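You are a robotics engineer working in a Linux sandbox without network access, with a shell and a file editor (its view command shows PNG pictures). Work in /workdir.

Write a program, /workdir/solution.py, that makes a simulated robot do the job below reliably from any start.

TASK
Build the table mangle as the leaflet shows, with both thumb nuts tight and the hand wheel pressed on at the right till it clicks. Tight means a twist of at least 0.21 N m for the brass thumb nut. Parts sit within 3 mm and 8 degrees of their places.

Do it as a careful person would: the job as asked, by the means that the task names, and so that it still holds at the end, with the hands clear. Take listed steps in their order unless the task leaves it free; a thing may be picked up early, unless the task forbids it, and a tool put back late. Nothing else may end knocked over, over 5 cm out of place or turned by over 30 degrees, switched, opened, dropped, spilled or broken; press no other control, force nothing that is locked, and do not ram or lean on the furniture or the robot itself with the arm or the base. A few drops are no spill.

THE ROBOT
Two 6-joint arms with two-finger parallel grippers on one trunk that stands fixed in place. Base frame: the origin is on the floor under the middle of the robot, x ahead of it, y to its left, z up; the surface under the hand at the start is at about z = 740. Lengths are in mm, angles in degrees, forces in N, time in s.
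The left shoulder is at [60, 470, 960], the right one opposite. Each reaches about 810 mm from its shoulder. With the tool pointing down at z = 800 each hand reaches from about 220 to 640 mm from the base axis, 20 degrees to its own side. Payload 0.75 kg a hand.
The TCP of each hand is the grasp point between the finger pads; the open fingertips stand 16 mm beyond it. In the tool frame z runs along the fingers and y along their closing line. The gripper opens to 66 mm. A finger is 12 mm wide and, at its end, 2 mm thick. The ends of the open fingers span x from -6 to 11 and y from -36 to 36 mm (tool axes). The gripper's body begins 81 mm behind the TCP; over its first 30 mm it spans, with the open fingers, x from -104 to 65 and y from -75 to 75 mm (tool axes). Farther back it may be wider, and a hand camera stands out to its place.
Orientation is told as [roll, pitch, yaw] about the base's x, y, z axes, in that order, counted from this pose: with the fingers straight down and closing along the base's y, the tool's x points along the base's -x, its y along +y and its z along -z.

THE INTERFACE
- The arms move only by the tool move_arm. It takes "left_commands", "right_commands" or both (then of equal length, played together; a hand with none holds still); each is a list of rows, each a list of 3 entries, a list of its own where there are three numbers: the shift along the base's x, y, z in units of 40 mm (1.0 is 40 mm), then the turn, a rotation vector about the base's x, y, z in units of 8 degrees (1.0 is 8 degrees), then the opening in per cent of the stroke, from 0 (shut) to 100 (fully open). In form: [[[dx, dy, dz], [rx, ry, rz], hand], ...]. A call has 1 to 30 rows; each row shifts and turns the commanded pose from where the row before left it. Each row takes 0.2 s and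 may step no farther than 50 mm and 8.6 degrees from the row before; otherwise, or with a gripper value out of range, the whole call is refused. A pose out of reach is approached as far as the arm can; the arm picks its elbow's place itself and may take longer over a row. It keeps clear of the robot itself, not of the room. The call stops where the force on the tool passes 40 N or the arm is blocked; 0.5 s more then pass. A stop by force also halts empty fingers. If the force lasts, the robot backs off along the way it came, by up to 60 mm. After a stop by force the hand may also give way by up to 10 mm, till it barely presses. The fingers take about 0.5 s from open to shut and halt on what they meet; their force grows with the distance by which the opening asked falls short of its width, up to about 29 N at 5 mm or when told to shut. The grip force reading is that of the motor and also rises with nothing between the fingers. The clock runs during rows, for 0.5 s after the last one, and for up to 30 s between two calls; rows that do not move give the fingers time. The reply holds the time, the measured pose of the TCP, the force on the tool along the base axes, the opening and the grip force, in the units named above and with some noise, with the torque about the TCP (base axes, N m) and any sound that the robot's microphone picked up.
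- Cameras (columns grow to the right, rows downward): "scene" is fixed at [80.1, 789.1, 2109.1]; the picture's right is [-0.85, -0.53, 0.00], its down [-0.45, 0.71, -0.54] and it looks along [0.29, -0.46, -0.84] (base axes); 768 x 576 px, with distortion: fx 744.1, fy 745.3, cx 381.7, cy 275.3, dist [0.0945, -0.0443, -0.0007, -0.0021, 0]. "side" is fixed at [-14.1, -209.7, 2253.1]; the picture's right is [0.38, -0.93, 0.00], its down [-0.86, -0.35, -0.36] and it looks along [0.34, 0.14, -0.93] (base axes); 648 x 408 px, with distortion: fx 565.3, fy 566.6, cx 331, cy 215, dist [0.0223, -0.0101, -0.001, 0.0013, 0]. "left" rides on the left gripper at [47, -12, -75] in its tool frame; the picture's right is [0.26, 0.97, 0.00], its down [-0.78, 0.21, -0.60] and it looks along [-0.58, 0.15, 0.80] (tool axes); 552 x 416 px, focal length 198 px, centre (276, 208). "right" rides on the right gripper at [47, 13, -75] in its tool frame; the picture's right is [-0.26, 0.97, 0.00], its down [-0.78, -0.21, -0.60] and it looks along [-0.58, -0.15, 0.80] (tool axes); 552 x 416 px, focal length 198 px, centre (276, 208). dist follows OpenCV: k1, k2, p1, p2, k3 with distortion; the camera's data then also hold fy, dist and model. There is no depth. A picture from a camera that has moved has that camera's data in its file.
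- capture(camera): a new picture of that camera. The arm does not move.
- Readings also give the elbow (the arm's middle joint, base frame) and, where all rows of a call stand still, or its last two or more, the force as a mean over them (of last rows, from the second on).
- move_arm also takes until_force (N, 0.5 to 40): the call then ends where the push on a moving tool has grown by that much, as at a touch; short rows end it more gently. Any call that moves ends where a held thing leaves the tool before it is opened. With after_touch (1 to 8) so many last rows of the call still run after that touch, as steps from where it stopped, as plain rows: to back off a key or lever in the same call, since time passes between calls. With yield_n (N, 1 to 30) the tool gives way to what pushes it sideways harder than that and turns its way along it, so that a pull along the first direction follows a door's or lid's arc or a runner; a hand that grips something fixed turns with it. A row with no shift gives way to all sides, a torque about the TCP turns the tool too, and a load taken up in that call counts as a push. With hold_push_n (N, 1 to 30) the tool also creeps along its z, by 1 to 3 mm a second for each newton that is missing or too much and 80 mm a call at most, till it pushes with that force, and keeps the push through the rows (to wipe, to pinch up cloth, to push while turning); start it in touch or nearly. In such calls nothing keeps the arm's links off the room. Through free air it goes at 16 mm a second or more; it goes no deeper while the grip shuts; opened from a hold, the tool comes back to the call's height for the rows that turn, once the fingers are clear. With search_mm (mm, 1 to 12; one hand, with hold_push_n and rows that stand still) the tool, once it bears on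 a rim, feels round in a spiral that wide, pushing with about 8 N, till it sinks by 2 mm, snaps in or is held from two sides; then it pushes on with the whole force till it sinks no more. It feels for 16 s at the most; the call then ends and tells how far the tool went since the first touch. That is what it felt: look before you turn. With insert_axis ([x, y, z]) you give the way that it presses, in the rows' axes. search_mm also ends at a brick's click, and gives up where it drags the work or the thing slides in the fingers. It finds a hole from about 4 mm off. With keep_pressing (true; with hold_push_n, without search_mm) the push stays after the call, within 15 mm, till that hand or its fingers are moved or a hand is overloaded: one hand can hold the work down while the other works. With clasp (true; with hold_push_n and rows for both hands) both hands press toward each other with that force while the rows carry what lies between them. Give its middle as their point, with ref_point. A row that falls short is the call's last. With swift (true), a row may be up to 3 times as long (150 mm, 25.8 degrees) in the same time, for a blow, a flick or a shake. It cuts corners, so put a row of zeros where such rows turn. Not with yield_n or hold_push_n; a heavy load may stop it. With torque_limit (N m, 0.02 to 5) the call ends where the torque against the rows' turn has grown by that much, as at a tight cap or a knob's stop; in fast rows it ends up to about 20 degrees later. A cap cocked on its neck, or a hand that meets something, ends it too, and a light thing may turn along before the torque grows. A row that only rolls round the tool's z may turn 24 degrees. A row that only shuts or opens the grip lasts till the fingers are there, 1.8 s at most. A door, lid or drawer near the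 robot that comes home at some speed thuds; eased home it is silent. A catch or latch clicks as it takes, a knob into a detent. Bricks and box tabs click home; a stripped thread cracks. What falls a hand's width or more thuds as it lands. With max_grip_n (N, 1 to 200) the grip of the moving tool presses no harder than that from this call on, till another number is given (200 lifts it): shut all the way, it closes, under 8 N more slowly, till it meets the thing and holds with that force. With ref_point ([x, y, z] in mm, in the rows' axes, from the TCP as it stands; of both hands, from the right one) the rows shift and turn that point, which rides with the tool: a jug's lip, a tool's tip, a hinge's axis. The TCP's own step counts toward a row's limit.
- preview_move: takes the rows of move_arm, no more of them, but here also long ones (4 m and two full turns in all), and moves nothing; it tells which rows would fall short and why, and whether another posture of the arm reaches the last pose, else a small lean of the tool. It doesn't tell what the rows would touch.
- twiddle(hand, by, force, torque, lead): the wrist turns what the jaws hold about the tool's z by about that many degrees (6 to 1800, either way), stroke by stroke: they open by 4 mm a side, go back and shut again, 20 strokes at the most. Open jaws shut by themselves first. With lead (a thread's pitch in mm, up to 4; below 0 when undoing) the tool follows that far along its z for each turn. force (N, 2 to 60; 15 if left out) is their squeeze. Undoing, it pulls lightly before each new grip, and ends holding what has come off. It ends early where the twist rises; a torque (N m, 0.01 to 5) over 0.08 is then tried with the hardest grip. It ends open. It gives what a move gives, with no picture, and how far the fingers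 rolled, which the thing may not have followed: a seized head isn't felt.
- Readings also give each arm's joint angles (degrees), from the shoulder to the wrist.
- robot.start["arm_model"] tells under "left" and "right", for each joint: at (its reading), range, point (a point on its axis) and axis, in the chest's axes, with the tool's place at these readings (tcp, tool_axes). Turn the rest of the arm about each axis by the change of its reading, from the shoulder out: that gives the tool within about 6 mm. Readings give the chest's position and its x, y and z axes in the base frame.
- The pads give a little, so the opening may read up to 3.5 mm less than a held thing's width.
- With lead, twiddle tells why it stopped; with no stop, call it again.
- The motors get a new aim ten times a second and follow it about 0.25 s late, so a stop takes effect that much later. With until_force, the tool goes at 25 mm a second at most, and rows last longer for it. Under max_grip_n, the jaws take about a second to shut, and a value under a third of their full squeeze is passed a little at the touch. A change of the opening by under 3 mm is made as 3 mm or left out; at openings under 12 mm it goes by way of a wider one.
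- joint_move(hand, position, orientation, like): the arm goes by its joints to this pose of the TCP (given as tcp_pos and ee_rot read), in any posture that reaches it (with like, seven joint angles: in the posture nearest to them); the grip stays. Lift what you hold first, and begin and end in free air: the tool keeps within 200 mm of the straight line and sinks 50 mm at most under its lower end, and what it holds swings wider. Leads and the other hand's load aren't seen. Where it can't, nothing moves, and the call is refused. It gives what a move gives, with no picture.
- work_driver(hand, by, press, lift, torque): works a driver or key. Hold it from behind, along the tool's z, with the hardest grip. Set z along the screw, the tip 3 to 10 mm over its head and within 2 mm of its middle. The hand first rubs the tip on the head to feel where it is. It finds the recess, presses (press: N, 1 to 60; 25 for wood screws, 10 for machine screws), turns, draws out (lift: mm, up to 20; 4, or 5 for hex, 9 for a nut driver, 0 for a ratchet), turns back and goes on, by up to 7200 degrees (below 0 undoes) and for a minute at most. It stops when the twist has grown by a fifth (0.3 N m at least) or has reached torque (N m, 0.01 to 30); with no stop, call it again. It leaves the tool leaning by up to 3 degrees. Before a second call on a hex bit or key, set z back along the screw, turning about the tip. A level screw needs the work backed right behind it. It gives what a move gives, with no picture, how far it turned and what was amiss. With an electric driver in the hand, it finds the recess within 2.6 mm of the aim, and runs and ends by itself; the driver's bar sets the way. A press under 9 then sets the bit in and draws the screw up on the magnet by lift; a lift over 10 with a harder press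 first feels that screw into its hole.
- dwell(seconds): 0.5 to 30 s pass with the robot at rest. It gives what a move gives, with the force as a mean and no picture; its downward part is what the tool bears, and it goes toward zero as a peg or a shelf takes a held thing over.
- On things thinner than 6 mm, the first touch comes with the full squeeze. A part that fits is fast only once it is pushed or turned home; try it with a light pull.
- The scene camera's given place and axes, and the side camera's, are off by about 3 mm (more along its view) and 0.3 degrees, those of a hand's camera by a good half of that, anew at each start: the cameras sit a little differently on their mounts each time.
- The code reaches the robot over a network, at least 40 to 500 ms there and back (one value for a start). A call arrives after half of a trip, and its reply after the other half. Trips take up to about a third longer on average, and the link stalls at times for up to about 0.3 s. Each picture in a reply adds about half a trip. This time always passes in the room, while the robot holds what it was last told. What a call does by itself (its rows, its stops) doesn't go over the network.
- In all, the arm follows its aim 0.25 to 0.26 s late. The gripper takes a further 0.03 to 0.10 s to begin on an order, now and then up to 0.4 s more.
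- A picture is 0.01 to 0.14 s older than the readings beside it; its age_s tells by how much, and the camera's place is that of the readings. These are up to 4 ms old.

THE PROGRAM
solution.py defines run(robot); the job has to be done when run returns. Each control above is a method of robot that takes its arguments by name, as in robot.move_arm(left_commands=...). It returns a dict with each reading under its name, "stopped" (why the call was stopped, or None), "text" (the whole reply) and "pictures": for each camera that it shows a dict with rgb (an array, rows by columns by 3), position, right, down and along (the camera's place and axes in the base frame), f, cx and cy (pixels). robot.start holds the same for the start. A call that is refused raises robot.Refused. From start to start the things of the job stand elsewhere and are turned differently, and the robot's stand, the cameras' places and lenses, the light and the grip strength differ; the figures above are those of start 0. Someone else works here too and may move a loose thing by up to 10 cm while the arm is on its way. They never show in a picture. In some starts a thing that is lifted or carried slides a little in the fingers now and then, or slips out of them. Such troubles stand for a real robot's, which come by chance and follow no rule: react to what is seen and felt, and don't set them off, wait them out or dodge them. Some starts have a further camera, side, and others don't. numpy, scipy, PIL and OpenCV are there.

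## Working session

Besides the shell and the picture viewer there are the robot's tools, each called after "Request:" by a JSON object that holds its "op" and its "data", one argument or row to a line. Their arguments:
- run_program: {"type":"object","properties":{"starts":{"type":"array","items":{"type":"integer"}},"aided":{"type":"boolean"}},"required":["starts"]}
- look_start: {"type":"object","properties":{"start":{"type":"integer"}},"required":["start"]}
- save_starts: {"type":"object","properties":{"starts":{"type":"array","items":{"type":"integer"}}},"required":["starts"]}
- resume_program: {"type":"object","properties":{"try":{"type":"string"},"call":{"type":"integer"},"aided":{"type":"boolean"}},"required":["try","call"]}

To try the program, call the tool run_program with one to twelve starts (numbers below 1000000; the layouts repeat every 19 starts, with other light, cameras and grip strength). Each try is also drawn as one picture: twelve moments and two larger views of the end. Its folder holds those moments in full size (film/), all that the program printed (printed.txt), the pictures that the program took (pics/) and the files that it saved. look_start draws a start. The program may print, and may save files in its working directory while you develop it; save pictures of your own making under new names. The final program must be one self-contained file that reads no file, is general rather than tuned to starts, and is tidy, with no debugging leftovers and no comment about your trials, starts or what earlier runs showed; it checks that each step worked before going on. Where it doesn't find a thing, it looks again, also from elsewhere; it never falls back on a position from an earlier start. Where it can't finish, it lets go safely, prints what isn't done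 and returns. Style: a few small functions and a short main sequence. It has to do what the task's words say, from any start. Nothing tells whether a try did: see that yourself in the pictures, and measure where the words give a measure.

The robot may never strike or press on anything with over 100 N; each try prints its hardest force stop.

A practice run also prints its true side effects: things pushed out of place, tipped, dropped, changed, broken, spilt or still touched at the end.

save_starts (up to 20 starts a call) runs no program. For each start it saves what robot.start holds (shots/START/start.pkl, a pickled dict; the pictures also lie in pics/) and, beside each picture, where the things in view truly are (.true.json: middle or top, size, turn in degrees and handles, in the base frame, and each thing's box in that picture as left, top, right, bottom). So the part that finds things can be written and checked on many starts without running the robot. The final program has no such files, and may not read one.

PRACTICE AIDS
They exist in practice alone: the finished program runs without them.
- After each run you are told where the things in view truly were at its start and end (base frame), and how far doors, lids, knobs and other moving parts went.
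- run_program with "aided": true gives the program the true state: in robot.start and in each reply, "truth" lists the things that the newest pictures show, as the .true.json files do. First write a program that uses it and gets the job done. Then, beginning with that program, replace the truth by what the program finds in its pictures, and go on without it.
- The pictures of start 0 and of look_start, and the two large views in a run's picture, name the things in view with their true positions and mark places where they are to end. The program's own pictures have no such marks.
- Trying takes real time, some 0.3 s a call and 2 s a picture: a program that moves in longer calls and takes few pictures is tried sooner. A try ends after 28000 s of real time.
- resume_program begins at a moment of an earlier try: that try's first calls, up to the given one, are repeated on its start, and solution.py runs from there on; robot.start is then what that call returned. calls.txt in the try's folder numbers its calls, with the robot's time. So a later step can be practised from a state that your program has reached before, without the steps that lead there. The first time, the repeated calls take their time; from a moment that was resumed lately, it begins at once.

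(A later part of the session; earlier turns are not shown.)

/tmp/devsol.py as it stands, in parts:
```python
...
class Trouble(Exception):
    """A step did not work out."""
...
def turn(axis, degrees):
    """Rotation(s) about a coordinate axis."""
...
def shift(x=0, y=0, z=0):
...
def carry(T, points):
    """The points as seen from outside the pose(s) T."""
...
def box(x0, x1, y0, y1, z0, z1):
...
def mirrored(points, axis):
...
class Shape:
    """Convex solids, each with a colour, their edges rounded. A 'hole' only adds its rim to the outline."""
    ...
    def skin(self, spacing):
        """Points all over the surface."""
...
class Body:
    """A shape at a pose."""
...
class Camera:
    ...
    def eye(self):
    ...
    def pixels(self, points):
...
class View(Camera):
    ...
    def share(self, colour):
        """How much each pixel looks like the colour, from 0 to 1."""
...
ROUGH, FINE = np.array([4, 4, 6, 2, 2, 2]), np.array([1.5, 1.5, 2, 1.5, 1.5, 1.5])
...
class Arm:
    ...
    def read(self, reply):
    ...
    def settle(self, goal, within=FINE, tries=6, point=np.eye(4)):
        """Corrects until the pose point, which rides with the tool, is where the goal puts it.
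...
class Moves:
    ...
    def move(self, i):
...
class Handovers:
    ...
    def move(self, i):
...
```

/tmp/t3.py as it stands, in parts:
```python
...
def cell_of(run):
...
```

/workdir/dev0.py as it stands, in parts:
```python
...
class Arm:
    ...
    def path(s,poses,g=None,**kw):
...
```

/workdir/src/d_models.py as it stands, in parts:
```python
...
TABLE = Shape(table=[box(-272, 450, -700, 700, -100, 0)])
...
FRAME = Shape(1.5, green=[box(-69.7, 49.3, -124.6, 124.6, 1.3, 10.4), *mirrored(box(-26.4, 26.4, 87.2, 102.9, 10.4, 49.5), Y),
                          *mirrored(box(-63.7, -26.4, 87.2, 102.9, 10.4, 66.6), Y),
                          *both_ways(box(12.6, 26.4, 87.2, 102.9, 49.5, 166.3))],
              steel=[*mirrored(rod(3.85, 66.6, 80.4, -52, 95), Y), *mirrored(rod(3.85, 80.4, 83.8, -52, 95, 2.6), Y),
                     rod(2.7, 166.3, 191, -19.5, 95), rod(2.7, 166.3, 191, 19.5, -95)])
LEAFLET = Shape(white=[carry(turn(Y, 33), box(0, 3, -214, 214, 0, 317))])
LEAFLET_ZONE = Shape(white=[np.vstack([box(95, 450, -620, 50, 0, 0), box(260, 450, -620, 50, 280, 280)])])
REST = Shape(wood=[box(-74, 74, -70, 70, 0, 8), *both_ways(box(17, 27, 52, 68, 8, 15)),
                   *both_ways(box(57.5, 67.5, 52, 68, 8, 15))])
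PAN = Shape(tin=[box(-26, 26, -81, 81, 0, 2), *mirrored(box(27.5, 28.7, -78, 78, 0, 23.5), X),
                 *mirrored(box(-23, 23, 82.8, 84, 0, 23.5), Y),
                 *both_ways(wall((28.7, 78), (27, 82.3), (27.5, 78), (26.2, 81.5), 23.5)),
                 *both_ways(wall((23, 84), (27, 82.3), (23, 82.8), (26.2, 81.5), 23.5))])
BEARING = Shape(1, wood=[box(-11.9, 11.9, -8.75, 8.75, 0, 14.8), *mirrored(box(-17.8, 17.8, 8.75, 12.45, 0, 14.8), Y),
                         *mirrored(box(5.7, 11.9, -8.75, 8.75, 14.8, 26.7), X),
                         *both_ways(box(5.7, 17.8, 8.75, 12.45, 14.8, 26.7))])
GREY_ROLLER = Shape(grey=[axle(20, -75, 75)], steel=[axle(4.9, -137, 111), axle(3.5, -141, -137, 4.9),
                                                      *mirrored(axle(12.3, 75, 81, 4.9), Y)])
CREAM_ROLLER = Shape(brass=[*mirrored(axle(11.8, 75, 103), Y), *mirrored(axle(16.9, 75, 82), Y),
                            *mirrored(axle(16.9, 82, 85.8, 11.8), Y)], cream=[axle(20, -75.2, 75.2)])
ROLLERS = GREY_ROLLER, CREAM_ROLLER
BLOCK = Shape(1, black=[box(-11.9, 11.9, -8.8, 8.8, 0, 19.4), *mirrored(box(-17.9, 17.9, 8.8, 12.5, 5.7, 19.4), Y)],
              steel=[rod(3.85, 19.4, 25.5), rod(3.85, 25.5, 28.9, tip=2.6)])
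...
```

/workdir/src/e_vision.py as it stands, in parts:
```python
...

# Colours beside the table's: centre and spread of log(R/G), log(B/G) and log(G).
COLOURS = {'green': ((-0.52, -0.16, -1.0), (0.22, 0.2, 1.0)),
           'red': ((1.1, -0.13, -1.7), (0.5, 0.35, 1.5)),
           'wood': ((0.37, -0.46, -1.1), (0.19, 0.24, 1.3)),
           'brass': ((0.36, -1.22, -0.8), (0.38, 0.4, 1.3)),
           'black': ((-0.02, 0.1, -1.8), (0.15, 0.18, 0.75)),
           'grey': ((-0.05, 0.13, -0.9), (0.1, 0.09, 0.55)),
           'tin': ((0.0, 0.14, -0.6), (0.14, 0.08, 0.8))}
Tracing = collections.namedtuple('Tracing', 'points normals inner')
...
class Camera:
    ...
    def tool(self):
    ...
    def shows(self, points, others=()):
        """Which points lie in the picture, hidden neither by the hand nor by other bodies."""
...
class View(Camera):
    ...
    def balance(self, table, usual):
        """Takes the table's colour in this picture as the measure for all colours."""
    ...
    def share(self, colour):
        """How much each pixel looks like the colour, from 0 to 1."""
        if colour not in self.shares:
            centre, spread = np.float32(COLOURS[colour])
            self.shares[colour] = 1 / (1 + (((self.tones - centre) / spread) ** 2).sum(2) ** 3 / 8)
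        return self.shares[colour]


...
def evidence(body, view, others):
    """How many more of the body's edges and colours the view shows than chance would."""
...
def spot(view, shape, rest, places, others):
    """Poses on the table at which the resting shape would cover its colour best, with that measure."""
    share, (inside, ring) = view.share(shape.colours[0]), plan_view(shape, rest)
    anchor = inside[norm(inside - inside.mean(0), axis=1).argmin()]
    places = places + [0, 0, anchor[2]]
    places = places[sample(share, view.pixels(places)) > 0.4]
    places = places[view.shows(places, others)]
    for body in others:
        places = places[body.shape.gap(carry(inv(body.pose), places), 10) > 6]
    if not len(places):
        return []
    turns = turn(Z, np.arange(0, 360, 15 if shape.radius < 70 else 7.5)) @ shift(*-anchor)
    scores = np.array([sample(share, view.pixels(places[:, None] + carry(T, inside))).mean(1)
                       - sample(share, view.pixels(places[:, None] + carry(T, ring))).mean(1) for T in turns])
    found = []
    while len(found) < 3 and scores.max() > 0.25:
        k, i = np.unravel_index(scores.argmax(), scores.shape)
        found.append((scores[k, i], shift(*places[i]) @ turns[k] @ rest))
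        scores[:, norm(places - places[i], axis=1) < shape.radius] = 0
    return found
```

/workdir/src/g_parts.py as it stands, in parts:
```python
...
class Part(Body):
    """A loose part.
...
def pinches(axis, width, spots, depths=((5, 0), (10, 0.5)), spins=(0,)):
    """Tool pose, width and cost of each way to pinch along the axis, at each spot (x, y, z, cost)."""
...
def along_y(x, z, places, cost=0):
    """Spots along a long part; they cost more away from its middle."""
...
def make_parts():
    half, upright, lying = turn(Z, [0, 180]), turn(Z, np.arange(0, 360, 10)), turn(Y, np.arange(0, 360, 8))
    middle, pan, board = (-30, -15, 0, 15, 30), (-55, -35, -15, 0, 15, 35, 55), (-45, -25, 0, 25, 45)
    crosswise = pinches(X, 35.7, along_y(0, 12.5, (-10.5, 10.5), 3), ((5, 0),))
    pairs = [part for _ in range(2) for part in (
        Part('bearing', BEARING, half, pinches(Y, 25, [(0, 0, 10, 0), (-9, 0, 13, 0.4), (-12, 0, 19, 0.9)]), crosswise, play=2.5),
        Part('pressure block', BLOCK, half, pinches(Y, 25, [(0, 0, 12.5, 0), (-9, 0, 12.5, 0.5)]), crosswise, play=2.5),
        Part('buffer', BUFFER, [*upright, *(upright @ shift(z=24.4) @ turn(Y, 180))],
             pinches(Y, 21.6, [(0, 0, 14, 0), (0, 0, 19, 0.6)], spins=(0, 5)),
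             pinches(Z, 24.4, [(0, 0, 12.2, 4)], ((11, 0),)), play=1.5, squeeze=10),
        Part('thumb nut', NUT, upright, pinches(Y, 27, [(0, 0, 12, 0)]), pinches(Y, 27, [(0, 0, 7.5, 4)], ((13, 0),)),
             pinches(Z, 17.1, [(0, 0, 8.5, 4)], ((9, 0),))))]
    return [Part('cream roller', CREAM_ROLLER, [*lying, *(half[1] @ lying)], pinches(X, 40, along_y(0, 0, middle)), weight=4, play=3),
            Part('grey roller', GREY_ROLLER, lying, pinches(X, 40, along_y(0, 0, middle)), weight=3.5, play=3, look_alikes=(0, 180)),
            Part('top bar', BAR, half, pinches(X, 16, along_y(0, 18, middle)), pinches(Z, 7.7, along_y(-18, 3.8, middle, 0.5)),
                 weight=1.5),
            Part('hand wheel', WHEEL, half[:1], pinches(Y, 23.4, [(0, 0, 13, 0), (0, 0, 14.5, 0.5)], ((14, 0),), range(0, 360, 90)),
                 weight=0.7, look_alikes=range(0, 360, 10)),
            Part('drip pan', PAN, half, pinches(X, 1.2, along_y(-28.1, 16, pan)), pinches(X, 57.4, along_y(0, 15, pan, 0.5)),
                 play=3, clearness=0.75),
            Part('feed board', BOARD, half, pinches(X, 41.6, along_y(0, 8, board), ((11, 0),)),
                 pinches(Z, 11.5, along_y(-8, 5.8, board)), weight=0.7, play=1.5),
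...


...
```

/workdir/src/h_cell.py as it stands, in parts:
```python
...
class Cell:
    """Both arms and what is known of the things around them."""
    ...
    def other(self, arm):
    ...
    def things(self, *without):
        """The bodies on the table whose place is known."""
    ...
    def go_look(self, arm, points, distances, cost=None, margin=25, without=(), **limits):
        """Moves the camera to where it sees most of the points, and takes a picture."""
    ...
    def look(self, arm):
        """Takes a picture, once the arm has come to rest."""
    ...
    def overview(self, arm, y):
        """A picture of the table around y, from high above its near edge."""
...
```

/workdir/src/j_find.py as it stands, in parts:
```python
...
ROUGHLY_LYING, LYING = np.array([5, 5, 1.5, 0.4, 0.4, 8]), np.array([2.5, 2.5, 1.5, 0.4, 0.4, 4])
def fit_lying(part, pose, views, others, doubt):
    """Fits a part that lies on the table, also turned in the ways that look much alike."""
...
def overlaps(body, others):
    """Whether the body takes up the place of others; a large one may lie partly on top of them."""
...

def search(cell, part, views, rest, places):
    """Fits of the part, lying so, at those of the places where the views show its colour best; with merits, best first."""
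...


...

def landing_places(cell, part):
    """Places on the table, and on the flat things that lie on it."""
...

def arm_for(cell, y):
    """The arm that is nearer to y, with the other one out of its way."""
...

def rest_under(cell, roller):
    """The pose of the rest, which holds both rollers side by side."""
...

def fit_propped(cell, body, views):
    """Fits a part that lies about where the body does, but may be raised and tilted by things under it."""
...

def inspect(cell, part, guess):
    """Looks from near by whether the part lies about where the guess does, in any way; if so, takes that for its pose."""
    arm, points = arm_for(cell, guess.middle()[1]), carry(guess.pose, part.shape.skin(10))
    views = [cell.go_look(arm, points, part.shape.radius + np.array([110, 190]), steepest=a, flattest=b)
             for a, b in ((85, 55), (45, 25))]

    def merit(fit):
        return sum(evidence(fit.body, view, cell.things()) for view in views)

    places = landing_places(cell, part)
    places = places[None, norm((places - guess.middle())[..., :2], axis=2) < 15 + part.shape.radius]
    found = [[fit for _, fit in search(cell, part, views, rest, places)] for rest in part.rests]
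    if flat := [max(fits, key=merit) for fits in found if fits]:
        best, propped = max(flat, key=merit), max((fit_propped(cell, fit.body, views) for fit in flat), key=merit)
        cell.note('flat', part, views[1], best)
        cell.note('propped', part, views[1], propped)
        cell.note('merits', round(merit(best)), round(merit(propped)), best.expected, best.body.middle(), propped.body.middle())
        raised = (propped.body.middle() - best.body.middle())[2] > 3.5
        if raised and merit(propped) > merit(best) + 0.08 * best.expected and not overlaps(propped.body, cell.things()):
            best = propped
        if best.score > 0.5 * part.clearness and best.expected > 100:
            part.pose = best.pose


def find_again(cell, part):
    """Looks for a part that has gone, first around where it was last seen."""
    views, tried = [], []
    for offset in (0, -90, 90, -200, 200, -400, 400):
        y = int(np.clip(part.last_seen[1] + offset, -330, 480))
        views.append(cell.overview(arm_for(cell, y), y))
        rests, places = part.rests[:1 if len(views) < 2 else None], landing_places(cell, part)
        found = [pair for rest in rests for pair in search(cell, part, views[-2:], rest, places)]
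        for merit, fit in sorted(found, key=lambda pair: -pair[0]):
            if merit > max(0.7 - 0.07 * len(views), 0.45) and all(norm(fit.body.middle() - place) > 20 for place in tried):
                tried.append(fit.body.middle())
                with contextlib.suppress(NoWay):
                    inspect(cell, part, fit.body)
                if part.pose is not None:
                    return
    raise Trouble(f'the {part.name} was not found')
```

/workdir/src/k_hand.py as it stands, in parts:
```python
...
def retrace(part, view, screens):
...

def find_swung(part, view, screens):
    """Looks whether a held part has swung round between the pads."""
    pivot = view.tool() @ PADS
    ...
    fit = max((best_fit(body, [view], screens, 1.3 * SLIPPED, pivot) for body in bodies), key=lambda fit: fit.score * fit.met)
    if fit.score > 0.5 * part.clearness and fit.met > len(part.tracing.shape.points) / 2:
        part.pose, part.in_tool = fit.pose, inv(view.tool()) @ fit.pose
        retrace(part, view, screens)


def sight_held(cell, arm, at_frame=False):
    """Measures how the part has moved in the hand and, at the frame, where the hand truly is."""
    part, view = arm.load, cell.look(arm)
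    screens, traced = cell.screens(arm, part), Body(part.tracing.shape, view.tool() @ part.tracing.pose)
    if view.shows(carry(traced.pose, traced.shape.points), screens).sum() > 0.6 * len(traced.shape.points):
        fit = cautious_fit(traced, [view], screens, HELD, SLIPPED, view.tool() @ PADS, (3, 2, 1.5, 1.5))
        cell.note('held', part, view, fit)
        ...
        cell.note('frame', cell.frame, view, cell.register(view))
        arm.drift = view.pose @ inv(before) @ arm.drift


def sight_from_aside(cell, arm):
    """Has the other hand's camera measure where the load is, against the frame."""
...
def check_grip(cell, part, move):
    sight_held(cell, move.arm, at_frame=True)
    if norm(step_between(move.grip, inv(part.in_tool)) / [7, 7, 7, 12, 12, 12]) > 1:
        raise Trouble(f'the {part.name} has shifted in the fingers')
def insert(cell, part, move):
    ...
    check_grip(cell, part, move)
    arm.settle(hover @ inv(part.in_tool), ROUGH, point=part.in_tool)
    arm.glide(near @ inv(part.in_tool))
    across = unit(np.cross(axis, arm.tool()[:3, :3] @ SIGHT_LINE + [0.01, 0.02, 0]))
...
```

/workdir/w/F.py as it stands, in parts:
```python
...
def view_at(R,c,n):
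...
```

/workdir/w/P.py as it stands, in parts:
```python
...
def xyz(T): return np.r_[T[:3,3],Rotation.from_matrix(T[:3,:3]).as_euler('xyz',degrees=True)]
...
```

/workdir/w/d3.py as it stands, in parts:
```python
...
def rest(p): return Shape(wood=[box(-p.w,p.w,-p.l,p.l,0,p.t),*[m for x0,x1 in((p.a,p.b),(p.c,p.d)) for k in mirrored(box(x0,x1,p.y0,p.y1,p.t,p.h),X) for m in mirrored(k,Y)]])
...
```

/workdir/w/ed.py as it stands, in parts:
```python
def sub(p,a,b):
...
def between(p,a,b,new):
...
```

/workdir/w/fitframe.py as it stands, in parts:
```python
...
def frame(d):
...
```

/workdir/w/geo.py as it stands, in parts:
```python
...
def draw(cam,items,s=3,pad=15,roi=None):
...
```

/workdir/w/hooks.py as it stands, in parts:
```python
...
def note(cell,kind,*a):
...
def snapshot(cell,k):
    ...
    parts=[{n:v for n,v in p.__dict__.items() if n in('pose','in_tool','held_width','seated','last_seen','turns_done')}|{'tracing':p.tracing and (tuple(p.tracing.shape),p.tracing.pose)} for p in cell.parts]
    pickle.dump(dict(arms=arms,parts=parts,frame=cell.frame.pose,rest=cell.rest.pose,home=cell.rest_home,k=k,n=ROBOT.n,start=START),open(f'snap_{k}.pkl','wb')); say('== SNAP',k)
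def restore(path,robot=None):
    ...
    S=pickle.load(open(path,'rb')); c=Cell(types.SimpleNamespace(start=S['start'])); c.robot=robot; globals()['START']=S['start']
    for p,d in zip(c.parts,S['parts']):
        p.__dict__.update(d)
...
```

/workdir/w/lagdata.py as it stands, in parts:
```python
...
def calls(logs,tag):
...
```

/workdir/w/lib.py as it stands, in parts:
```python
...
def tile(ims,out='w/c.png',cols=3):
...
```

View /tmp/a.jpg

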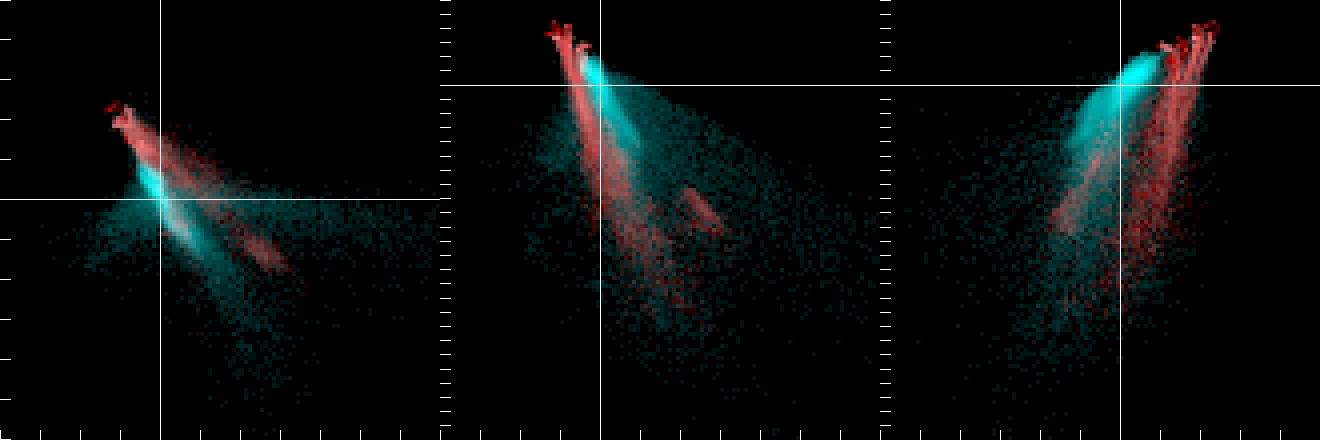

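```bash
cd /workdir && grep -n 'leaflet\b\|LEAFLET\b' src/*.py; cat src/c_shape.py | sed -n 1,121p; cat src/l_fasten.py; cat w/ed.py; cat w/build.py
```

```text
src/d_models.py:37:LEAFLET = Shape(white=[carry(turn(Y, 33), box(0, 3, -214, 214, 0, 317))])
src/h_cell.py:14:        self.frame, self.table, self.leaflet, self.rest = Body(FRAME), Body(TABLE), Body(LEAFLET), Body(REST)
src/h_cell.py:31:        bodies = [self.frame, self.leaflet, self.rest, *self.parts]
src/m_job.py:7:    """The leaflet's steps, with ways and seats in the frame's axes."""
# ---------------------------------------------------------------- shapes


def box(x0, x1, y0, y1, z0, z1):
    return np.array(list(itertools.product((x0, x1), (y0, y1), (z0, z1))), float)


def rod(radius, z0, z1, x=0, y=0, tip=None, sides=20):
    """Upright cylinder, or cone that narrows to the radius tip."""
    a = (np.arange(sides) + 0.5) * 2 * np.pi / sides
    ring = np.c_[np.cos(a), np.sin(a), 0 * a] * (1 + 3.3 / sides ** 2)
    return np.vstack([ring * radius + [x, y, z0], ring * (tip or radius) + [x, y, z1]])


def axle(radius, y0, y1, tip=None):
    return rod(radius, y0, y1, tip=tip)[:, [0, 2, 1]]


def mirrored(points, axis):
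    return [points, points * np.where(np.arange(3) == axis, -1, 1)]


class Shape:
    """Convex solids, each with a colour, their edges rounded. A 'hole' only adds its rim to the outline."""

    def __init__(self, rounding=0, **colours):
        solids = [(ConvexHull(p), colour) for colour, group in colours.items() for p in group]
        edges = [(*edge, colour) for hull, colour in solids for edge in self.edges_of(hull)]
        self.points, self.along, self.face_a, self.face_b, self.edge_colour = map(np.array, zip(*edges))
        bluntness = (self.face_a * self.face_b).sum(1, keepdims=True)
        self.sharp = bluntness[:, 0] < 0.85
        self.rounding = rounding * (self.sharp & (self.edge_colour != 'hole'))[:, None]
        self.cores = self.points - self.rounding * (self.face_a + self.face_b) / (1 + bluntness)
        self.hulls, names = zip(*[s for s in solids if s[1] != 'hole'])
        self.colours = np.array(names + ('',))
        planes = [np.unique(hull.equations.round(4), axis=0) for hull in self.hulls]
        self.planes = np.array([np.resize(p, (max(map(len, planes)), 4)) for p in planes])
        self.plane_counts = [len(p) for p in planes]
        self.low = np.array([hull.min_bound for hull in self.hulls])
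        self.high = np.array([hull.max_bound for hull in self.hulls])
        self.corners = box(*np.c_[self.low.min(0), self.high.max(0)].ravel())
        self.middle = self.corners.mean(0)
        self.radius = norm(self.corners[0] - self.middle)
        self.skins = {}

    @staticmethod
    def edges_of(hull):
        """Samples along the edges: place, direction and the normals of both faces."""
        normals, spacing = hull.equations[:, :3], np.clip(hull.area ** 0.5 / 25, 2, 4)
        for f, (corners, neighbours) in enumerate(zip(hull.simplices, hull.neighbors)):
            for k, g in enumerate(neighbours):
                if g > f and normals[f] @ normals[g] < 0.9999:
                    a, b = hull.points[np.delete(corners, k)]
                    count = max(1, round(norm(b - a) / spacing))
                    for t in (np.arange(count) + 0.5) / count:
                        yield a + t * (b - a), unit(b - a), normals[f], normals[g]

    def skin(self, spacing):
        """Points all over the surface."""
        if spacing not in self.skins:
            cloud = [hull.points for hull in self.hulls] + [self.points[self.edge_colour != 'hole']]
            for a, b, c in (hull.points[t] for hull in self.hulls for t in hull.simplices):
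                u, v = np.meshgrid(*[np.linspace(0, 1, int(1.5 * norm(e - a) / spacing) + 2) for e in (b, c)])
                cloud.append(a + np.outer(u[u + v <= 1], b - a) + np.outer(v[u + v <= 1], c - a))
            cloud = np.vstack(cloud)
            self.skins[spacing] = cloud[np.unique(cloud // spacing, axis=0, return_index=True)[1]]
        return self.skins[spacing]

    def gap(self, points, far):
        """Distance of the points from the shape, up to far; negative inside."""
        gap = np.full(len(points), float(far))
        near = np.flatnonzero(((points > self.corners[0] - far) & (points < self.corners[-1] + far)).all(1))
        for planes, count, low, high in zip(self.planes, self.plane_counts, self.low, self.high):
            i = near[((points[near] > low - far) & (points[near] < high + far)).all(1)]
            if len(i):
                gap[i] = np.minimum(gap[i], (points[i] @ planes[:count, :3].T + planes[:count, 3]).max(1))
        return gap

    def cast(self, eye, rays):
        """Where the rays first meet the shape: multiple of the ray, colour and normal."""
        rays = np.where(abs(rays) < 1e-9, 1e-9, rays)
        a, b = (self.low - eye) / rays[:, None], (self.high - eye) / rays[:, None]
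        ray, solid = np.nonzero(np.maximum(np.minimum(a, b).max(2), 0) < np.maximum(a, b).min(2))
        planes = self.planes[solid]
        slope = np.einsum('npk,nk->np', planes[..., :3], rays[ray]) + 1e-12
        t = -(planes[..., :3] @ eye + planes[..., 3]) / slope
        entries = np.where(slope < 0, t, -np.inf)
        entry = entries.max(1, initial=-np.inf)
        hit = np.flatnonzero((entry > 0) & (entry < np.where(slope > 0, t, np.inf).min(1, initial=np.inf)))
        hit = hit[np.argsort(-entry[hit])]
        depth, which, normal = np.full(len(rays), np.inf), np.full(len(rays), -1), np.zeros_like(rays)
        depth[ray[hit]], which[ray[hit]] = entry[hit], solid[hit]
        normal[ray[hit]] = planes[hit, entries[hit].argmax(1), :3]
        return depth, self.colours[which], normal


class Body:
    """A shape at a pose."""

    def __init__(self, shape, pose=None):
        self.shape, self.pose = shape, pose

    def middle(self):
        return carry(self.pose, self.shape.middle[None])[0]

    def cast(self, eye, rays):
        return self.shape.cast(carry(inv(self.pose), eye[None])[0], rays @ self.pose[:3, :3])


def gaps(shape, poses, bodies, spacing=5, far=20):
    """Least distance, up to far, between the shape at each of the poses and the bodies."""
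    least = np.full(len(poses), float(far))
    for body in bodies:
        T = inv(body.pose) @ poses
        corners = carry(T, shape.corners)
        near = np.flatnonzero(((corners.max(1) > body.shape.corners[0] - far)
                               & (corners.min(1) < body.shape.corners[-1] + far)).all(1))
        if len(near):
            points = carry(T[near], shape.skin(spacing)).reshape(-1, 3)
            least[near] = np.minimum(least[near], body.shape.gap(points, far).reshape(len(near), -1).min(1))
    return least
# ---------------------------------------------------------------- screwing

PITCH, THREAD_LENGTH, STROKE_STEP, NUT_WIDTH = 1.0, 6.0, 4, 27
TIGHT = 0.27  # N m; the task's twist, with a margin for the reading


def longest_run(flags, most):
    """Indices of the longest run of true flags; of its middle, if it is longer than most."""
    runs = [list(run) for flag, run in itertools.groupby(range(len(flags)), flags.__getitem__) if flag]
    run = max(runs, key=len, default=[])
    return run[max(0, (len(run) - most) // 2):][:most]


def plan_stroke(cell, nut, seat):
    """The arm, its bend and the tool poses of the longest clockwise stroke about the stud."""
    strokes, around = [], seat @ turn(Z, -np.arange(0, 480, STROKE_STEP)) @ shift(z=13)
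    nut.pose = seat
    for arm, bend, roll, tilt in itertools.product(cell.arms.values(), (1, -1), (0, 180), range(0, 90, 4)):
        tools = around @ turn(Y, 180 - tilt) @ turn(Z, roll) @ shift(-PAD, 0, -10)
        q, clear = arm.joints(tools, bend), arm.joints(shift(z=THREAD_LENGTH) @ tools @ shift(z=-BACK_OFF), bend)
        good = ((leeway(q) > 2) & (leeway(clear) > 0) & (q[:, 2] > 27) & (q[:, 1] < 65)
                & (abs(np.gradient(q, axis=0)).max(1) < 15) & (abs(clear - q).max(1) < 45))
        if good.any():
            good[good] = cell.room(arm, q[good], NUT_WIDTH + WIDE, 4, with_other=False) > 2
            run = longest_run(good, 30)
            strokes.append((len(run) - tilt / 30, arm, bend, tools[run]))
    merit, *stroke = max(strokes, key=lambda stroke: stroke[0], default=[0])
    if merit < 6:
        raise Trouble(f'no arm can turn the {nut.name}')
    return stroke


def twist(arm, seat):
    """The torque on the hand about the stud, the friction of the joints included."""
    return arm.torque[2] + np.cross((arm.tool() - seat)[:3, 3], arm.force)[2] / 1000


def bears_twist(cell, arm, seat, path, friction):
    """Twists the nut ever harder; returns whether it comes to resist with the torque asked."""
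    arm.set_fingers(0)
    for q in path[2:14:2]:
        arm.drive([q])
        cell.note('twist', round(twist(arm, seat) - friction, 2), round(friction, 2), arm.torque[2], arm.force, arm.width)
        if twist(arm, seat) - friction > TIGHT:
            return True
    return False


def screw_down(cell, nut, seat):
    """Turns the nut stroke by stroke; returns whether it has come down and has twice proved tight."""
    arm, bend, tools = plan_stroke(cell, nut, seat)
    cell.note('stroke', arm.hand, bend, len(tools), np.degrees(np.arccos(-tools[0, 2, 2])))
    cell.park(cell.other(arm))
    arm.set_fingers(NUT_WIDTH + WIDE, max_grip_n=nut.squeeze)

    def stroke():
        return shift(z=max(THREAD_LENGTH - PITCH * nut.turns_done, 0)) @ tools

    cell.travel(arm, arm.joints(stroke()[0] @ shift(z=-BACK_OFF), bend))
    arm.glide(stroke()[0])
    resists, proofs, frictions, met = False, 0, [0.1], True
    while proofs < 2 and met and nut.turns_done < 10:
        path = arm.joints(stroke())
        miss = arm.settle(stroke()[0], np.array([3, 3, 3.5, 4, 4, 4]), 3)
        try:
            if resists:
                resists = bears_twist(cell, arm, seat, path, np.median(frictions))
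                proofs = (proofs + 1) * resists
            else:
                arm.drive(path[1:], fingers=0, torque_limit=TIGHT)
                resists = twist(arm, seat) > np.median(frictions) + TIGHT / 2
                frictions += [] if resists else [twist(arm, seat)]
        except Stopped:
            resists = True
        reached, met = norm(path - arm.q, axis=1).argmin(), arm.width > NUT_WIDTH - 7
        nut.turns_done += max(reached, 3) * STROKE_STEP / 360
        cell.note('turn', round(nut.turns_done, 2), reached, miss[:3], round(twist(arm, seat), 2), arm.torque[2], arm.force, arm.width)
        arm.drive(path[reached::-1], fingers=NUT_WIDTH + WIDE)
    arm.glide(stroke()[0] @ shift(z=-BACK_OFF))
    if proofs == 2:
        return is_seated(cell, arm, nut, seat)
    nut.turns_done, nut.seated = 0, is_seated(cell, arm, nut, seat @ shift(z=THREAD_LENGTH / 2))
    if not nut.seated:
        nut.lose()
    return False


def fasten(cell, nut, ways, seat):
    """Sets the nut on its stud and screws it down; after any trouble, it goes on from where the nut is."""
    for _ in range(4):
        if not nut.seated:
            mount(cell, nut, ways, seat)
        try:
            if screw_down(cell, nut, seat @ shift(z=-THREAD_LENGTH)):
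                return
        except Trouble as trouble:
            print(trouble)
    raise Trouble(f'the {nut.name} did not come tight')
def sub(p,a,b):
    p='/workdir/src/'+p; s=open(p).read(); assert s.count(a)==1,(p,a,s.count(a)); open(p,'w').write(s.replace(a,b))
def between(p,a,b,new):
    p='/workdir/src/'+p; s=open(p).read(); i=s.index(a); j=s.index(b,i+1) if b else len(s); open(p,'w').write(s[:i]+new+s[j:])
import glob,sys
mode=sys.argv[1] if len(sys.argv)>1 else 'dev'
text='\n\n'.join(open(f).read().rstrip('\n')+'\n' for f in sorted(glob.glob('/workdir/src/[a-z]_*.py')))
if mode!='final':
    text+='\n\n'+open('/workdir/w/hooks.py').read()
    if mode!='dev': text+='\n\n'+open(mode).read()
open('/workdir/solution.py','w').write(text); compile(text,'solution.py','exec'); print(len(text.splitlines()),'lines')
```

```bash
cd /workdir && cp -r src /workdir/w/src_054 && cat > /tmp/e1.py <<'E'
exec(open('/workdir/w/ed.py').read())
sub('e_vision.py',"# Colours beside the table's: centre and spread of log(R/G), log(B/G) and log(G).","# Colours beside the table's: centre and spread of log(R/G), log(B/G) and log(G). Tin mirrors the room, in two tones.")
sub('e_vision.py',"'tin': ((0.0, 0.14, -0.6), (0.14, 0.08, 0.8))}","'tin': ((0.0, 0.14, -0.6), (0.14, 0.08, 0.8), (0.23, -0.08, -1.05), (0.08, 0.1, 0.4))}")
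sub('e_vision.py',"""            centre, spread = np.float32(COLOURS[colour])
            self.shares[colour] = 1 / (1 + (((self.tones - centre) / spread) ** 2).sum(2) ** 3 / 8)
""","""            tones = np.float32(COLOURS[colour]).reshape(-1, 2, 3)
            off = np.min([(((self.tones - centre) / spread) ** 2).sum(2) for centre, spread in tones], axis=0)
            self.shares[colour] = 1 / (1 + off ** 3 / 8)
""")
sub('e_vision.py',"15 if shape.radius < 70 else 7.5","min(15, 500 / shape.radius)")
between('d_models.py',"LEAFLET = ","LEAFLET_ZONE","")
sub('d_models.py',"REST = Shape","OFF_TABLE = Shape(air=[box(-500, -264, -900, 900, -9, 99), *mirrored(box(-500, 500, 648, 900, -9, 99), Y)])\nREST = Shape")
sub('h_cell.py',"self.frame, self.table, self.leaflet, self.rest = Body(FRAME), Body(TABLE), Body(LEAFLET), Body(REST)","self.frame, self.table, self.rest = Body(FRAME), Body(TABLE), Body(REST)")
sub('h_cell.py',"""        bodies = [self.frame, self.leaflet, self.rest, *self.parts]
        return [body for body in bodies if body.pose""","""        return [body for body in (self.frame, self.rest, *self.parts) if body.pose""")
between('g_parts.py',"    return [Part('cream roller'","            Part('top bar'","""    return [Part('grey roller', GREY_ROLLER, lying, pinches(X, 40, along_y(0, 0, middle)), weight=3.5, play=3, look_alikes=(0, 180)),
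            Part('cream roller', CREAM_ROLLER, [*lying, *(half[1] @ lying)], pinches(X, 40, along_y(0, 0, middle)), weight=4, play=3),
""")
sub('g_parts.py',"play=3, clearness=0.75","play=2, clearness=0.75")
between('j_find.py',"def search(","def landing_places",'''def views_of(body, views, others):
    """The views that show most of the body."""
    return [view for view in views if view.shows(carry(body.pose, body.shape.skin(10)), others).mean() > 0.6]


def search(cell, part, views, rest, places):
    """Fits of the part, lying so, at those of the places where the views show its colour best; with merits, best first."""
    others, fits = cell.things() + [Body(LEAFLET_ZONE, cell.frame.pose)], []
    found = [(colour, pose, view) for view in views for colour, pose in spot(view, part.shape, rest, places, others)]
    found.sort(key=lambda item: -item[0])
    yaws = (0, 90, 180, 270) if rest[2, 2] < 0.99 else (0, 90) if part.shape in (BEARING, BLOCK) else (0,)
    for colour, pose, view in found[:6]:
        if colour > found[0][0] - 0.25 and all(norm(pose[:3, 3] - fit.pose[:3, 3]) > 6 for _, fit in fits):
            near = [view] + [other for other in views_of(Body(part.shape, pose), views, others) if other is not view]
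            for yaw in yaws:
                fit = fit_lying(part, pose @ inv(rest) @ turn(Z, yaw) @ rest, near, cell.things(), ROUGHLY_LYING)
                fit.pose[2, 3] = pose[2, 3]
                fits.append(((fit.score + 0.3 * colour) / part.clearness, fit))
    others.append(Body(OFF_TABLE, cell.table.pose))
    fits = sorted([(merit, fit) for merit, fit in fits if not overlaps(fit.body, others)], key=lambda pair: -pair[0])
    cell.note('search', part, fits)
    return fits


def search_beside(cell, roller, views):
    """Fits of a roller on either side of the other one, with merits; their rest holds them side by side."""
    others = cell.things()
    bodies = [Body(roller.shape, other.pose @ shift(x)) for other in others if other.shape in ROLLERS for x in (-84.4, 84.4)]
    fits = [fit_lying(roller, body.pose, views_of(body, views, others), others, ROUGHLY_LYING) for body in bodies]
    cell.note('beside', [round(fit.score, 2) for fit in fits])
    return [(fit.score + 0.2, fit) for fit in fits]


def table_places(cell, part):
    step = max(3, part.shape.radius / 14)
    x, y = np.meshgrid(np.arange(-254, 310, step), np.arange(-640, 640, step))
    return np.dstack([x, y, 0 * x]) + cell.table.pose[:3, 3]


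''')
between('j_find.py',"def rest_under","def fit_propped",'''def rest_under(a, b):
    """The pose of the rest that holds both rollers."""
    axis, middle = a.pose[:3, 1], (a.pose + b.pose)[:3, 3] / 2
    return shift(*middle) @ inv(a.rests[0]) @ turn(Z, np.degrees(np.arctan2(-axis[0], axis[1])))


def find_parts(cell):
    """Takes stock of the table; looks again from elsewhere for what is missing."""
    views, rollers = [], [part for part in cell.parts if part.shape in ROLLERS]
    for tour in ((-250, -50, 150, 400), (480, 280, 0, -170), (-320, -100, 100, 340)):
        views += [cell.overview(arm_for(cell, y), y) for y in tour]
        for part in [part for part in cell.parts if part.pose is None]:
            fits = search(cell, part, views, part.rests[0], table_places(cell, part))
            fits += search_beside(cell, part, views) if part in rollers else []
            merit, fit = max(fits, key=lambda pair: pair[0], default=(0, None))
            if merit > 0.68:
                part.pose = fit.pose
            if all(roller.pose is not None for roller in rollers):
                cell.rest.pose = cell.rest_home = rest_under(*rollers)
        if all(part.pose is not None for part in cell.parts):
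            cell.unseen = [Body(LEAFLET_ZONE, cell.frame.pose)]
            return
    raise Trouble('not found: ' + ', '.join(part.name for part in cell.parts if part.pose is None))


''')
between('j_find.py',"def inspect",None,'''def inspect(cell, part, guess):
    """Looks from near by at where the guess lies; returns the best fit of the part there, lying in any way, if there is one."""
    arm, points = arm_for(cell, guess.middle()[1]), carry(guess.pose, part.shape.skin(10))
    views = [cell.go_look(arm, points, part.shape.radius + np.array([110, 190]), steepest=a, flattest=b)
             for a, b in ((85, 55), (45, 25))]

    def merit(fit):
        return sum(evidence(fit.body, view, cell.things()) for view in views)

    places = landing_places(cell, part)
    places = places[None, norm((places - guess.middle())[..., :2], axis=2) < 15 + part.shape.radius]
    found = [[fit for _, fit in search(cell, part, views, rest, places)] for rest in part.rests]
    if not (flat := [max(fits, key=merit) for fits in found if fits]):
        return []
    best, propped = max(flat, key=merit), max((fit_propped(cell, fit.body, views) for fit in flat), key=merit)
    cell.note('flat', part, views[1], best)
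    cell.note('propped', part, views[1], propped)
    cell.note('merits', round(merit(best)), round(merit(propped)), best.expected, best.body.middle(), propped.body.middle())
    lead = 0.08 if (propped.body.middle() - best.body.middle())[2] > 3.5 else 0.25
    if merit(propped) > merit(best) + lead * best.expected and not overlaps(propped.body, cell.things()):
        best = propped
    return [best] if best.expected > 100 else []


def find_again(cell, part):
    """Looks for a part that has gone, first around where it was last seen; a doubtful find counts once nothing better turns up."""
    views, tried, finds = [], [], []
    for offset in (0, -90, 90, -200, 200, -400, 400, 40, -40):
        y = int(np.clip(part.last_seen[1] + offset, -330, 480))
        views.append(cell.overview(arm_for(cell, y), y))
        rests, places = part.rests[:1 if len(views) < 2 else None], landing_places(cell, part)
        found = [pair for rest in rests for pair in search(cell, part, views[-2:], rest, places)]
        tried = [(place, count) for place, count in tried if count > len(views) - 5]
        enough = max(0.68 - 0.025 * len(views), 0.5) * part.clearness
        for merit, fit in sorted(found, key=lambda pair: -pair[0]):
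            if (merit > max(0.7 - 0.07 * len(views), 0.45) and all(find.score < enough for find in finds)
                    and all(norm(fit.body.middle() - place) > 20 for place, _ in tried)):
                tried.append((fit.body.middle(), len(views)))
                with contextlib.suppress(NoWay):
                    finds += inspect(cell, part, fit.body)
        if any(find.score >= enough for find in finds):
            part.pose = max(finds, key=lambda find: find.score).pose
            return
    raise Trouble(f'the {part.name} was not found')
''')
sub('k_hand.py','''    """Looks whether a held part has swung round between the pads."""''','''    """Looks for a held part that may have swung round between the pads; returns whether it was found."""''')
sub('k_hand.py','''    if fit.score > 0.5 * part.clearness and fit.met > len(part.tracing.shape.points) / 2:
        part.pose, part.in_tool = fit.pose, inv(view.tool()) @ fit.pose
        retrace(part, view, screens)
''','''    if found := fit.score > 0.5 * part.clearness and fit.met > len(part.tracing.shape.points) / 2:
        part.pose, part.in_tool = fit.pose, inv(view.tool()) @ fit.pose
        retrace(part, view, screens)
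    return found
''')
sub('k_hand.py','''    """Measures how the part has moved in the hand and, at the frame, where the hand truly is."""
    part, view = arm.load, cell.look(arm)
''','''    """Measures how the part has moved in the hand and, at the frame, where the hand truly is.

    Returns False if the part is not to be seen where it should be."""
    part, view, found = arm.load, cell.look(arm), True
''')
sub('k_hand.py',"            find_swung(part, view, screens)\n","            found = find_swung(part, view, screens)\n")
sub('k_hand.py',"        arm.drift = view.pose @ inv(before) @ arm.drift\n","        arm.drift = view.pose @ inv(before) @ arm.drift\n    return found\n")
sub('k_hand.py','''    sight_held(cell, move.arm, at_frame=True)
    if norm(step_between''','''    found = sight_held(cell, move.arm, at_frame=True)
    if not found or norm(step_between''')
sub('k_hand.py','''    arm.settle(hover @ inv(part.in_tool), ROUGH, point=part.in_tool)
''','''    if part.shape is PAN:
        sight_from_aside(cell, arm)
    arm.settle(hover @ inv(part.in_tool), FINE if part.shape is PAN else ROUGH, point=part.in_tool)
''')
s=open('/workdir/w/hooks.py').read()
s=s.replace("k=k,n=ROBOT.n,start=START)","k=k,n=ROBOT.n,start=START,v=2)").replace("    for p,d in zip(c.parts,S['parts']):","    if 'v' not in S: S['parts'][:2]=S['parts'][1::-1]\n    for p,d in zip(c.parts,S['parts']):")
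open('/workdir/w/hooks.py','w').write(s)
E
python /tmp/e1.py && cp /tmp/t3.py w/t3.py && cat > /tmp/t7.py <<'E'
__name__='x'; exec(open('/workdir/w/t3.py').read())
import warnings; warnings.simplefilter('ignore')
Cell.note=lambda c,k,*a: print(' ',k,a,end='') if k=='beside' else None
for run in sys.argv[1:]:
    R,c=cell_of(run); t=open(f'/workdir/runs/{run}/printed.txt').read()
    n0=int(re.search(r'\[(\d+) \d+s\] frame \[',t).group(1)); n1=int(re.search(r'\[(\d+) \d+s\] search',t).group(1)); views=[]
    for n in range(n1+1):
        if R.calls[n][0]=='capture':
            v=view_at(R,c,n); a=c.arms[v.hand]; a.table_tone=v.balance(c.table.pose,a.table_tone)
            if n>n0 and (n==n1 or R.calls[n+1][0]!='dwell'): views.append(v)
    print('\n',run,len(views),end=''); t0=time.process_time(); rollers=c.parts[:2]
    for part in c.parts:
        fits=search(c,part,views,part.rests[0],table_places(c,part)); print(' |',part.name[:5],[round(m,2) for m,_ in fits[:2]],end='')
        fits+=search_beside(c,part,views) if part in rollers else []
        merit,fit=max(fits,key=lambda p:p[0],default=(0,None))
        if merit>.68: part.pose=fit.pose
        else: print('MISSING',end='')
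        if all(r.pose is not None for r in rollers): c.rest.pose=rest_under(*rollers)
    print(' rest',xyz(c.rest.pose)[[0,1,2,5]],round(time.process_time()-t0))
    if os.path.exists(f'/workdir/runs/{run}/snap_0.pkl'):
        c2,_=restore(f'/workdir/runs/{run}/snap_0.pkl'); print('   was',xyz(c2.rest.pose)[[0,1,2,5]],np.array([min(norm(p.middle()-o.middle()) for o in c2.parts) for p in c.parts if p.pose is not None]))
    del R
E
(timeout 560 python -u /tmp/t7.py 054_start77 054_start88 054_start79 054_start83 054_start84 054_start76 > /tmp/o1.txt 2>&1 &) ; sleep 5; timeout 550 python -u /tmp/t4.py | grep -v search | cut -c1-250; sleep 200; cat /tmp/o1.txt
```

```text
[array([0., 0., 0., 0., 0., 0.]), array([-5.5,  0. , 28.7, -0. , 90. ,  0. ]), array([ -0. ,   0. ,  23.5, 180. ,   0. , 180. ])]
256 375.3287228344579 [(1.17, array([529. , 473.7, -39.8]))]
258 375.34029936003355 [(1.16, array([528.8, 474.1, -40.1]))]
260 458.9859353270867 [(1.19, array([528.9, 474.2, 139.3]))]

 054_start77 4 | grey  [0.58, 0.52]  beside ([],)MISSING | cream [0.44, 0.31]  beside ([],)MISSING | top b [0.95] | hand  [0.9] | drip  [0.85, 0.82] | feed  [1.02] | beari [1.02, 0.88] | press [0.84, 0.82] | buffe [0.96, 0.93] | thumb [0.84, 0.79] | beari [0.88, 0.72] | press [0.82, 0.63] | buffe [0.93] | thumb [0.79]Traceback (most recent call last):
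  File "/tmp/t7.py", line 19, in <module>
    print(' rest',xyz(c.rest.pose)[[0,1,2,5]],round(time.process_time()-t0))
                  ~~~^^^^^^^^^^^^^
  File "<string>", line 15, in xyz
TypeError: 'NoneType' object is not subscriptable<sys>:0: UserWarning: Gimbal lock detected. Setting third angle to zero since it is not possible to uniquely determine all angles.
[ WARN:0@7.881] global loadsave.cpp:1063 imwrite_ Unsupported depth image for selected encoder is fallbacked to CV_8U.
```

```bash
cd /workdir && grep -h 'roller' runs/054_start77/printed.txt runs/054_start88/printed.txt | cut -c1-160; for r in runs/054_*; do grep -h -m2 'search.*roller' $r/printed.txt | cut -c1-70 | tr '\n' ' '; echo; done; sed -i "s/print(' rest',xyz(c.rest.pose)\[\[0,1,2,5\]\]/print(' rest',c.rest.pose is not None and xyz(c.rest.pose)[[0,1,2,5]]/" /tmp/t7.py; cat > /tmp/t8.py <<'E'
__name__='x'; exec(open('/workdir/w/t3.py').read())
Cell.note=lambda c,k,*a:None
run='054_start77'; R,c=cell_of(run); t=open(f'/workdir/runs/{run}/printed.txt').read()
n0=int(re.search(r'\[(\d+) \d+s\] frame \[',t).group(1)); ims=[]; g=c.parts[0]
for n in range(len(R.calls)):
    if R.calls[n][0]=='capture':
        v=view_at(R,c,n); a=c.arms[v.hand]; a.table_tone=v.balance(c.table.pose,a.table_tone)
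        p=np.array([[690,450,768.]])
        if n>n0 and v.shows(p)[0] and norm(v.eye()-p)<600:
            f=search(c,g,[v],g.rests[0],table_places(c,g)); print(n,[(round(m,2),round(x.score,2),xyz(x.pose)[[0,1,5]]) for m,x in f[:2]],[(round(s,2),xyz(T)[[0,1,5]]) for s,T in spot(v,g.shape,g.rests[0],table_places(c,g),c.things())][:1])
            u,w=v.pixels(p)[0].astype(int); roi=(max(u-80,0),max(w-70,0),u+80,w+70)
            ims.append(draw(v,[f[0][1].body],roi=roi,size=400)) if f else 0
            v.rgb=np.dstack([v.share('grey')]*3)*255; ims.append(draw(v,[c.frame],roi=roi,size=400,dots=False))
tile(ims[:8],'/tmp/a.jpg',4)
E
timeout 500 python -u /tmp/t8.py
```

```text
[90 129s] search cream roller [0.4, 0.32, 0.29, 0.29] 0.29 [ 641.5  441.2  767.8   -0.1    0.  -169.4]
[90 129s] search grey roller [0.66, 0.52, 0.38, 0.37] 0.5 [691.  474.6 767.8   0.1   0.   27.8]
[100 163s] search cream roller [0.43, 0.31, 0.3, 0.29] 0.31 [ 637.7  440.5  767.8   -0.1   -0.  -167.2]
[100 163s] search grey roller [0.8] 0.52 [691.6 473.4 767.8   0.2   0.   27.1]
[111 181s] search cream roller [0.44, 0.38, 0.37, 0.31] 0.32 [ 631.2  440.   767.8   -0.2   -0.  -163.2]
<run_path>.Trouble: not found: cream roller
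[95 156s] search cream roller [0.6] 0.35 [691.5 404.  768.6   0.1  -0.  111.8]
[95 156s] search grey roller [0.86] 0.58 [731.3 394.  768.6  -0.    0.  -34.5]
[109 204s] search cream roller [0.59] 0.33 [691.8 395.2 768.6   0.   -0.  105.7]
[124 224s] search cream roller [0.58] 0.33 [691.7 399.2 768.6  -0.1   0.  108. ]
<run_path>.Trouble: not found: cream roller
[102 136s] search cream roller [0.9, 0.88, 0.46, 0.4] 0.76 [659.1 466. [102 136s] search grey roller [0.96, 0.96, 0.96, 0.71] 0.69 [734.9 427 
[90 129s] search cream roller [0.4, 0.32, 0.29, 0.29] 0.29 [ 641.5  44 [90 129s] search grey roller [0.66, 0.52, 0.38, 0.37] 0.5 [691.  474.6 
[98 156s] search cream roller [0.89, 0.49, 0.32, 0.29] 0.74 [616.1 466 [98 156s] search grey roller [0.91, 0.89] 0.63 [697.4 440.2 768.2  -0. 
[103 129s] search cream roller [0.94] 0.73 [ 580.9  429.6  768.1    0. [103 129s] search grey roller [0.98, 0.89, 0.54] 0.7 [664.6 450.9 768. 
[105 160s] search cream roller [0.87, 0.86, 0.31, 0.25] 0.72 [641.  44 [105 160s] search grey roller [0.86] 0.61 [725.9 441.  768.2   0.   -0 
[98 167s] search cream roller [0.88, 0.88, 0.53] 0.7 [ 620.1  379.3  7 [98 167s] search grey roller [0.95, 0.94, 0.91] 0.66 [705.6 391.6 768. 
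[91 161s] search cream roller [0.84, 0.84, 0.81, 0.37] 0.68 [708.5 345 [91 161s] search grey roller [0.89, 0.88, 0.87, 0.87] 0.61 [788.3 316. 
[100 142s] search cream roller [0.87, 0.8, 0.43, 0.42] 0.69 [ 582.1  4 [100 142s] search grey roller [0.91] 0.61 [ 664.4  469.1  768.1   -0.3 
[103 155s] search cream roller [0.88, 0.42, 0.4, 0.32] 0.7 [ 593.5  39 [103 155s] search grey roller [0.98, 0.96] 0.72 [675.3 421.3 768.5  -0 
[109 159s] search cream roller [0.89, 0.87, 0.49, 0.39] 0.77 [572.4 38 [109 159s] search grey roller [0.91] 0.64 [658.4 383.3 768.6   0.1  -0 
[94 131s] search cream roller [0.86, 0.84, 0.36, 0.26] 0.71 [620.2 407 [94 131s] search grey roller [0.84, 0.52] 0.57 [700.5 377.5 768.1  -0. 
[95 156s] search cream roller [0.6] 0.35 [691.5 404.  768.6   0.1  -0. [95 156s] search grey roller [0.86] 0.58 [731.3 394.  768.6  -0.    0. 
92 [(0.86, 0.58, array([691.6, 473.3,  26.8]))] [(0.94, array([682.7, 473.6,  27.1]))]
109 [(0.8, 0.54, array([691.2, 473.9,  27.4]))] [(0.85, array([682.7, 473.6,  27.1]))]
111 [(0.86, 0.57, array([ 691.6,  473.5, -152.5]))] [(0.95, array([682.7, 473.6,  27.1]))]
```

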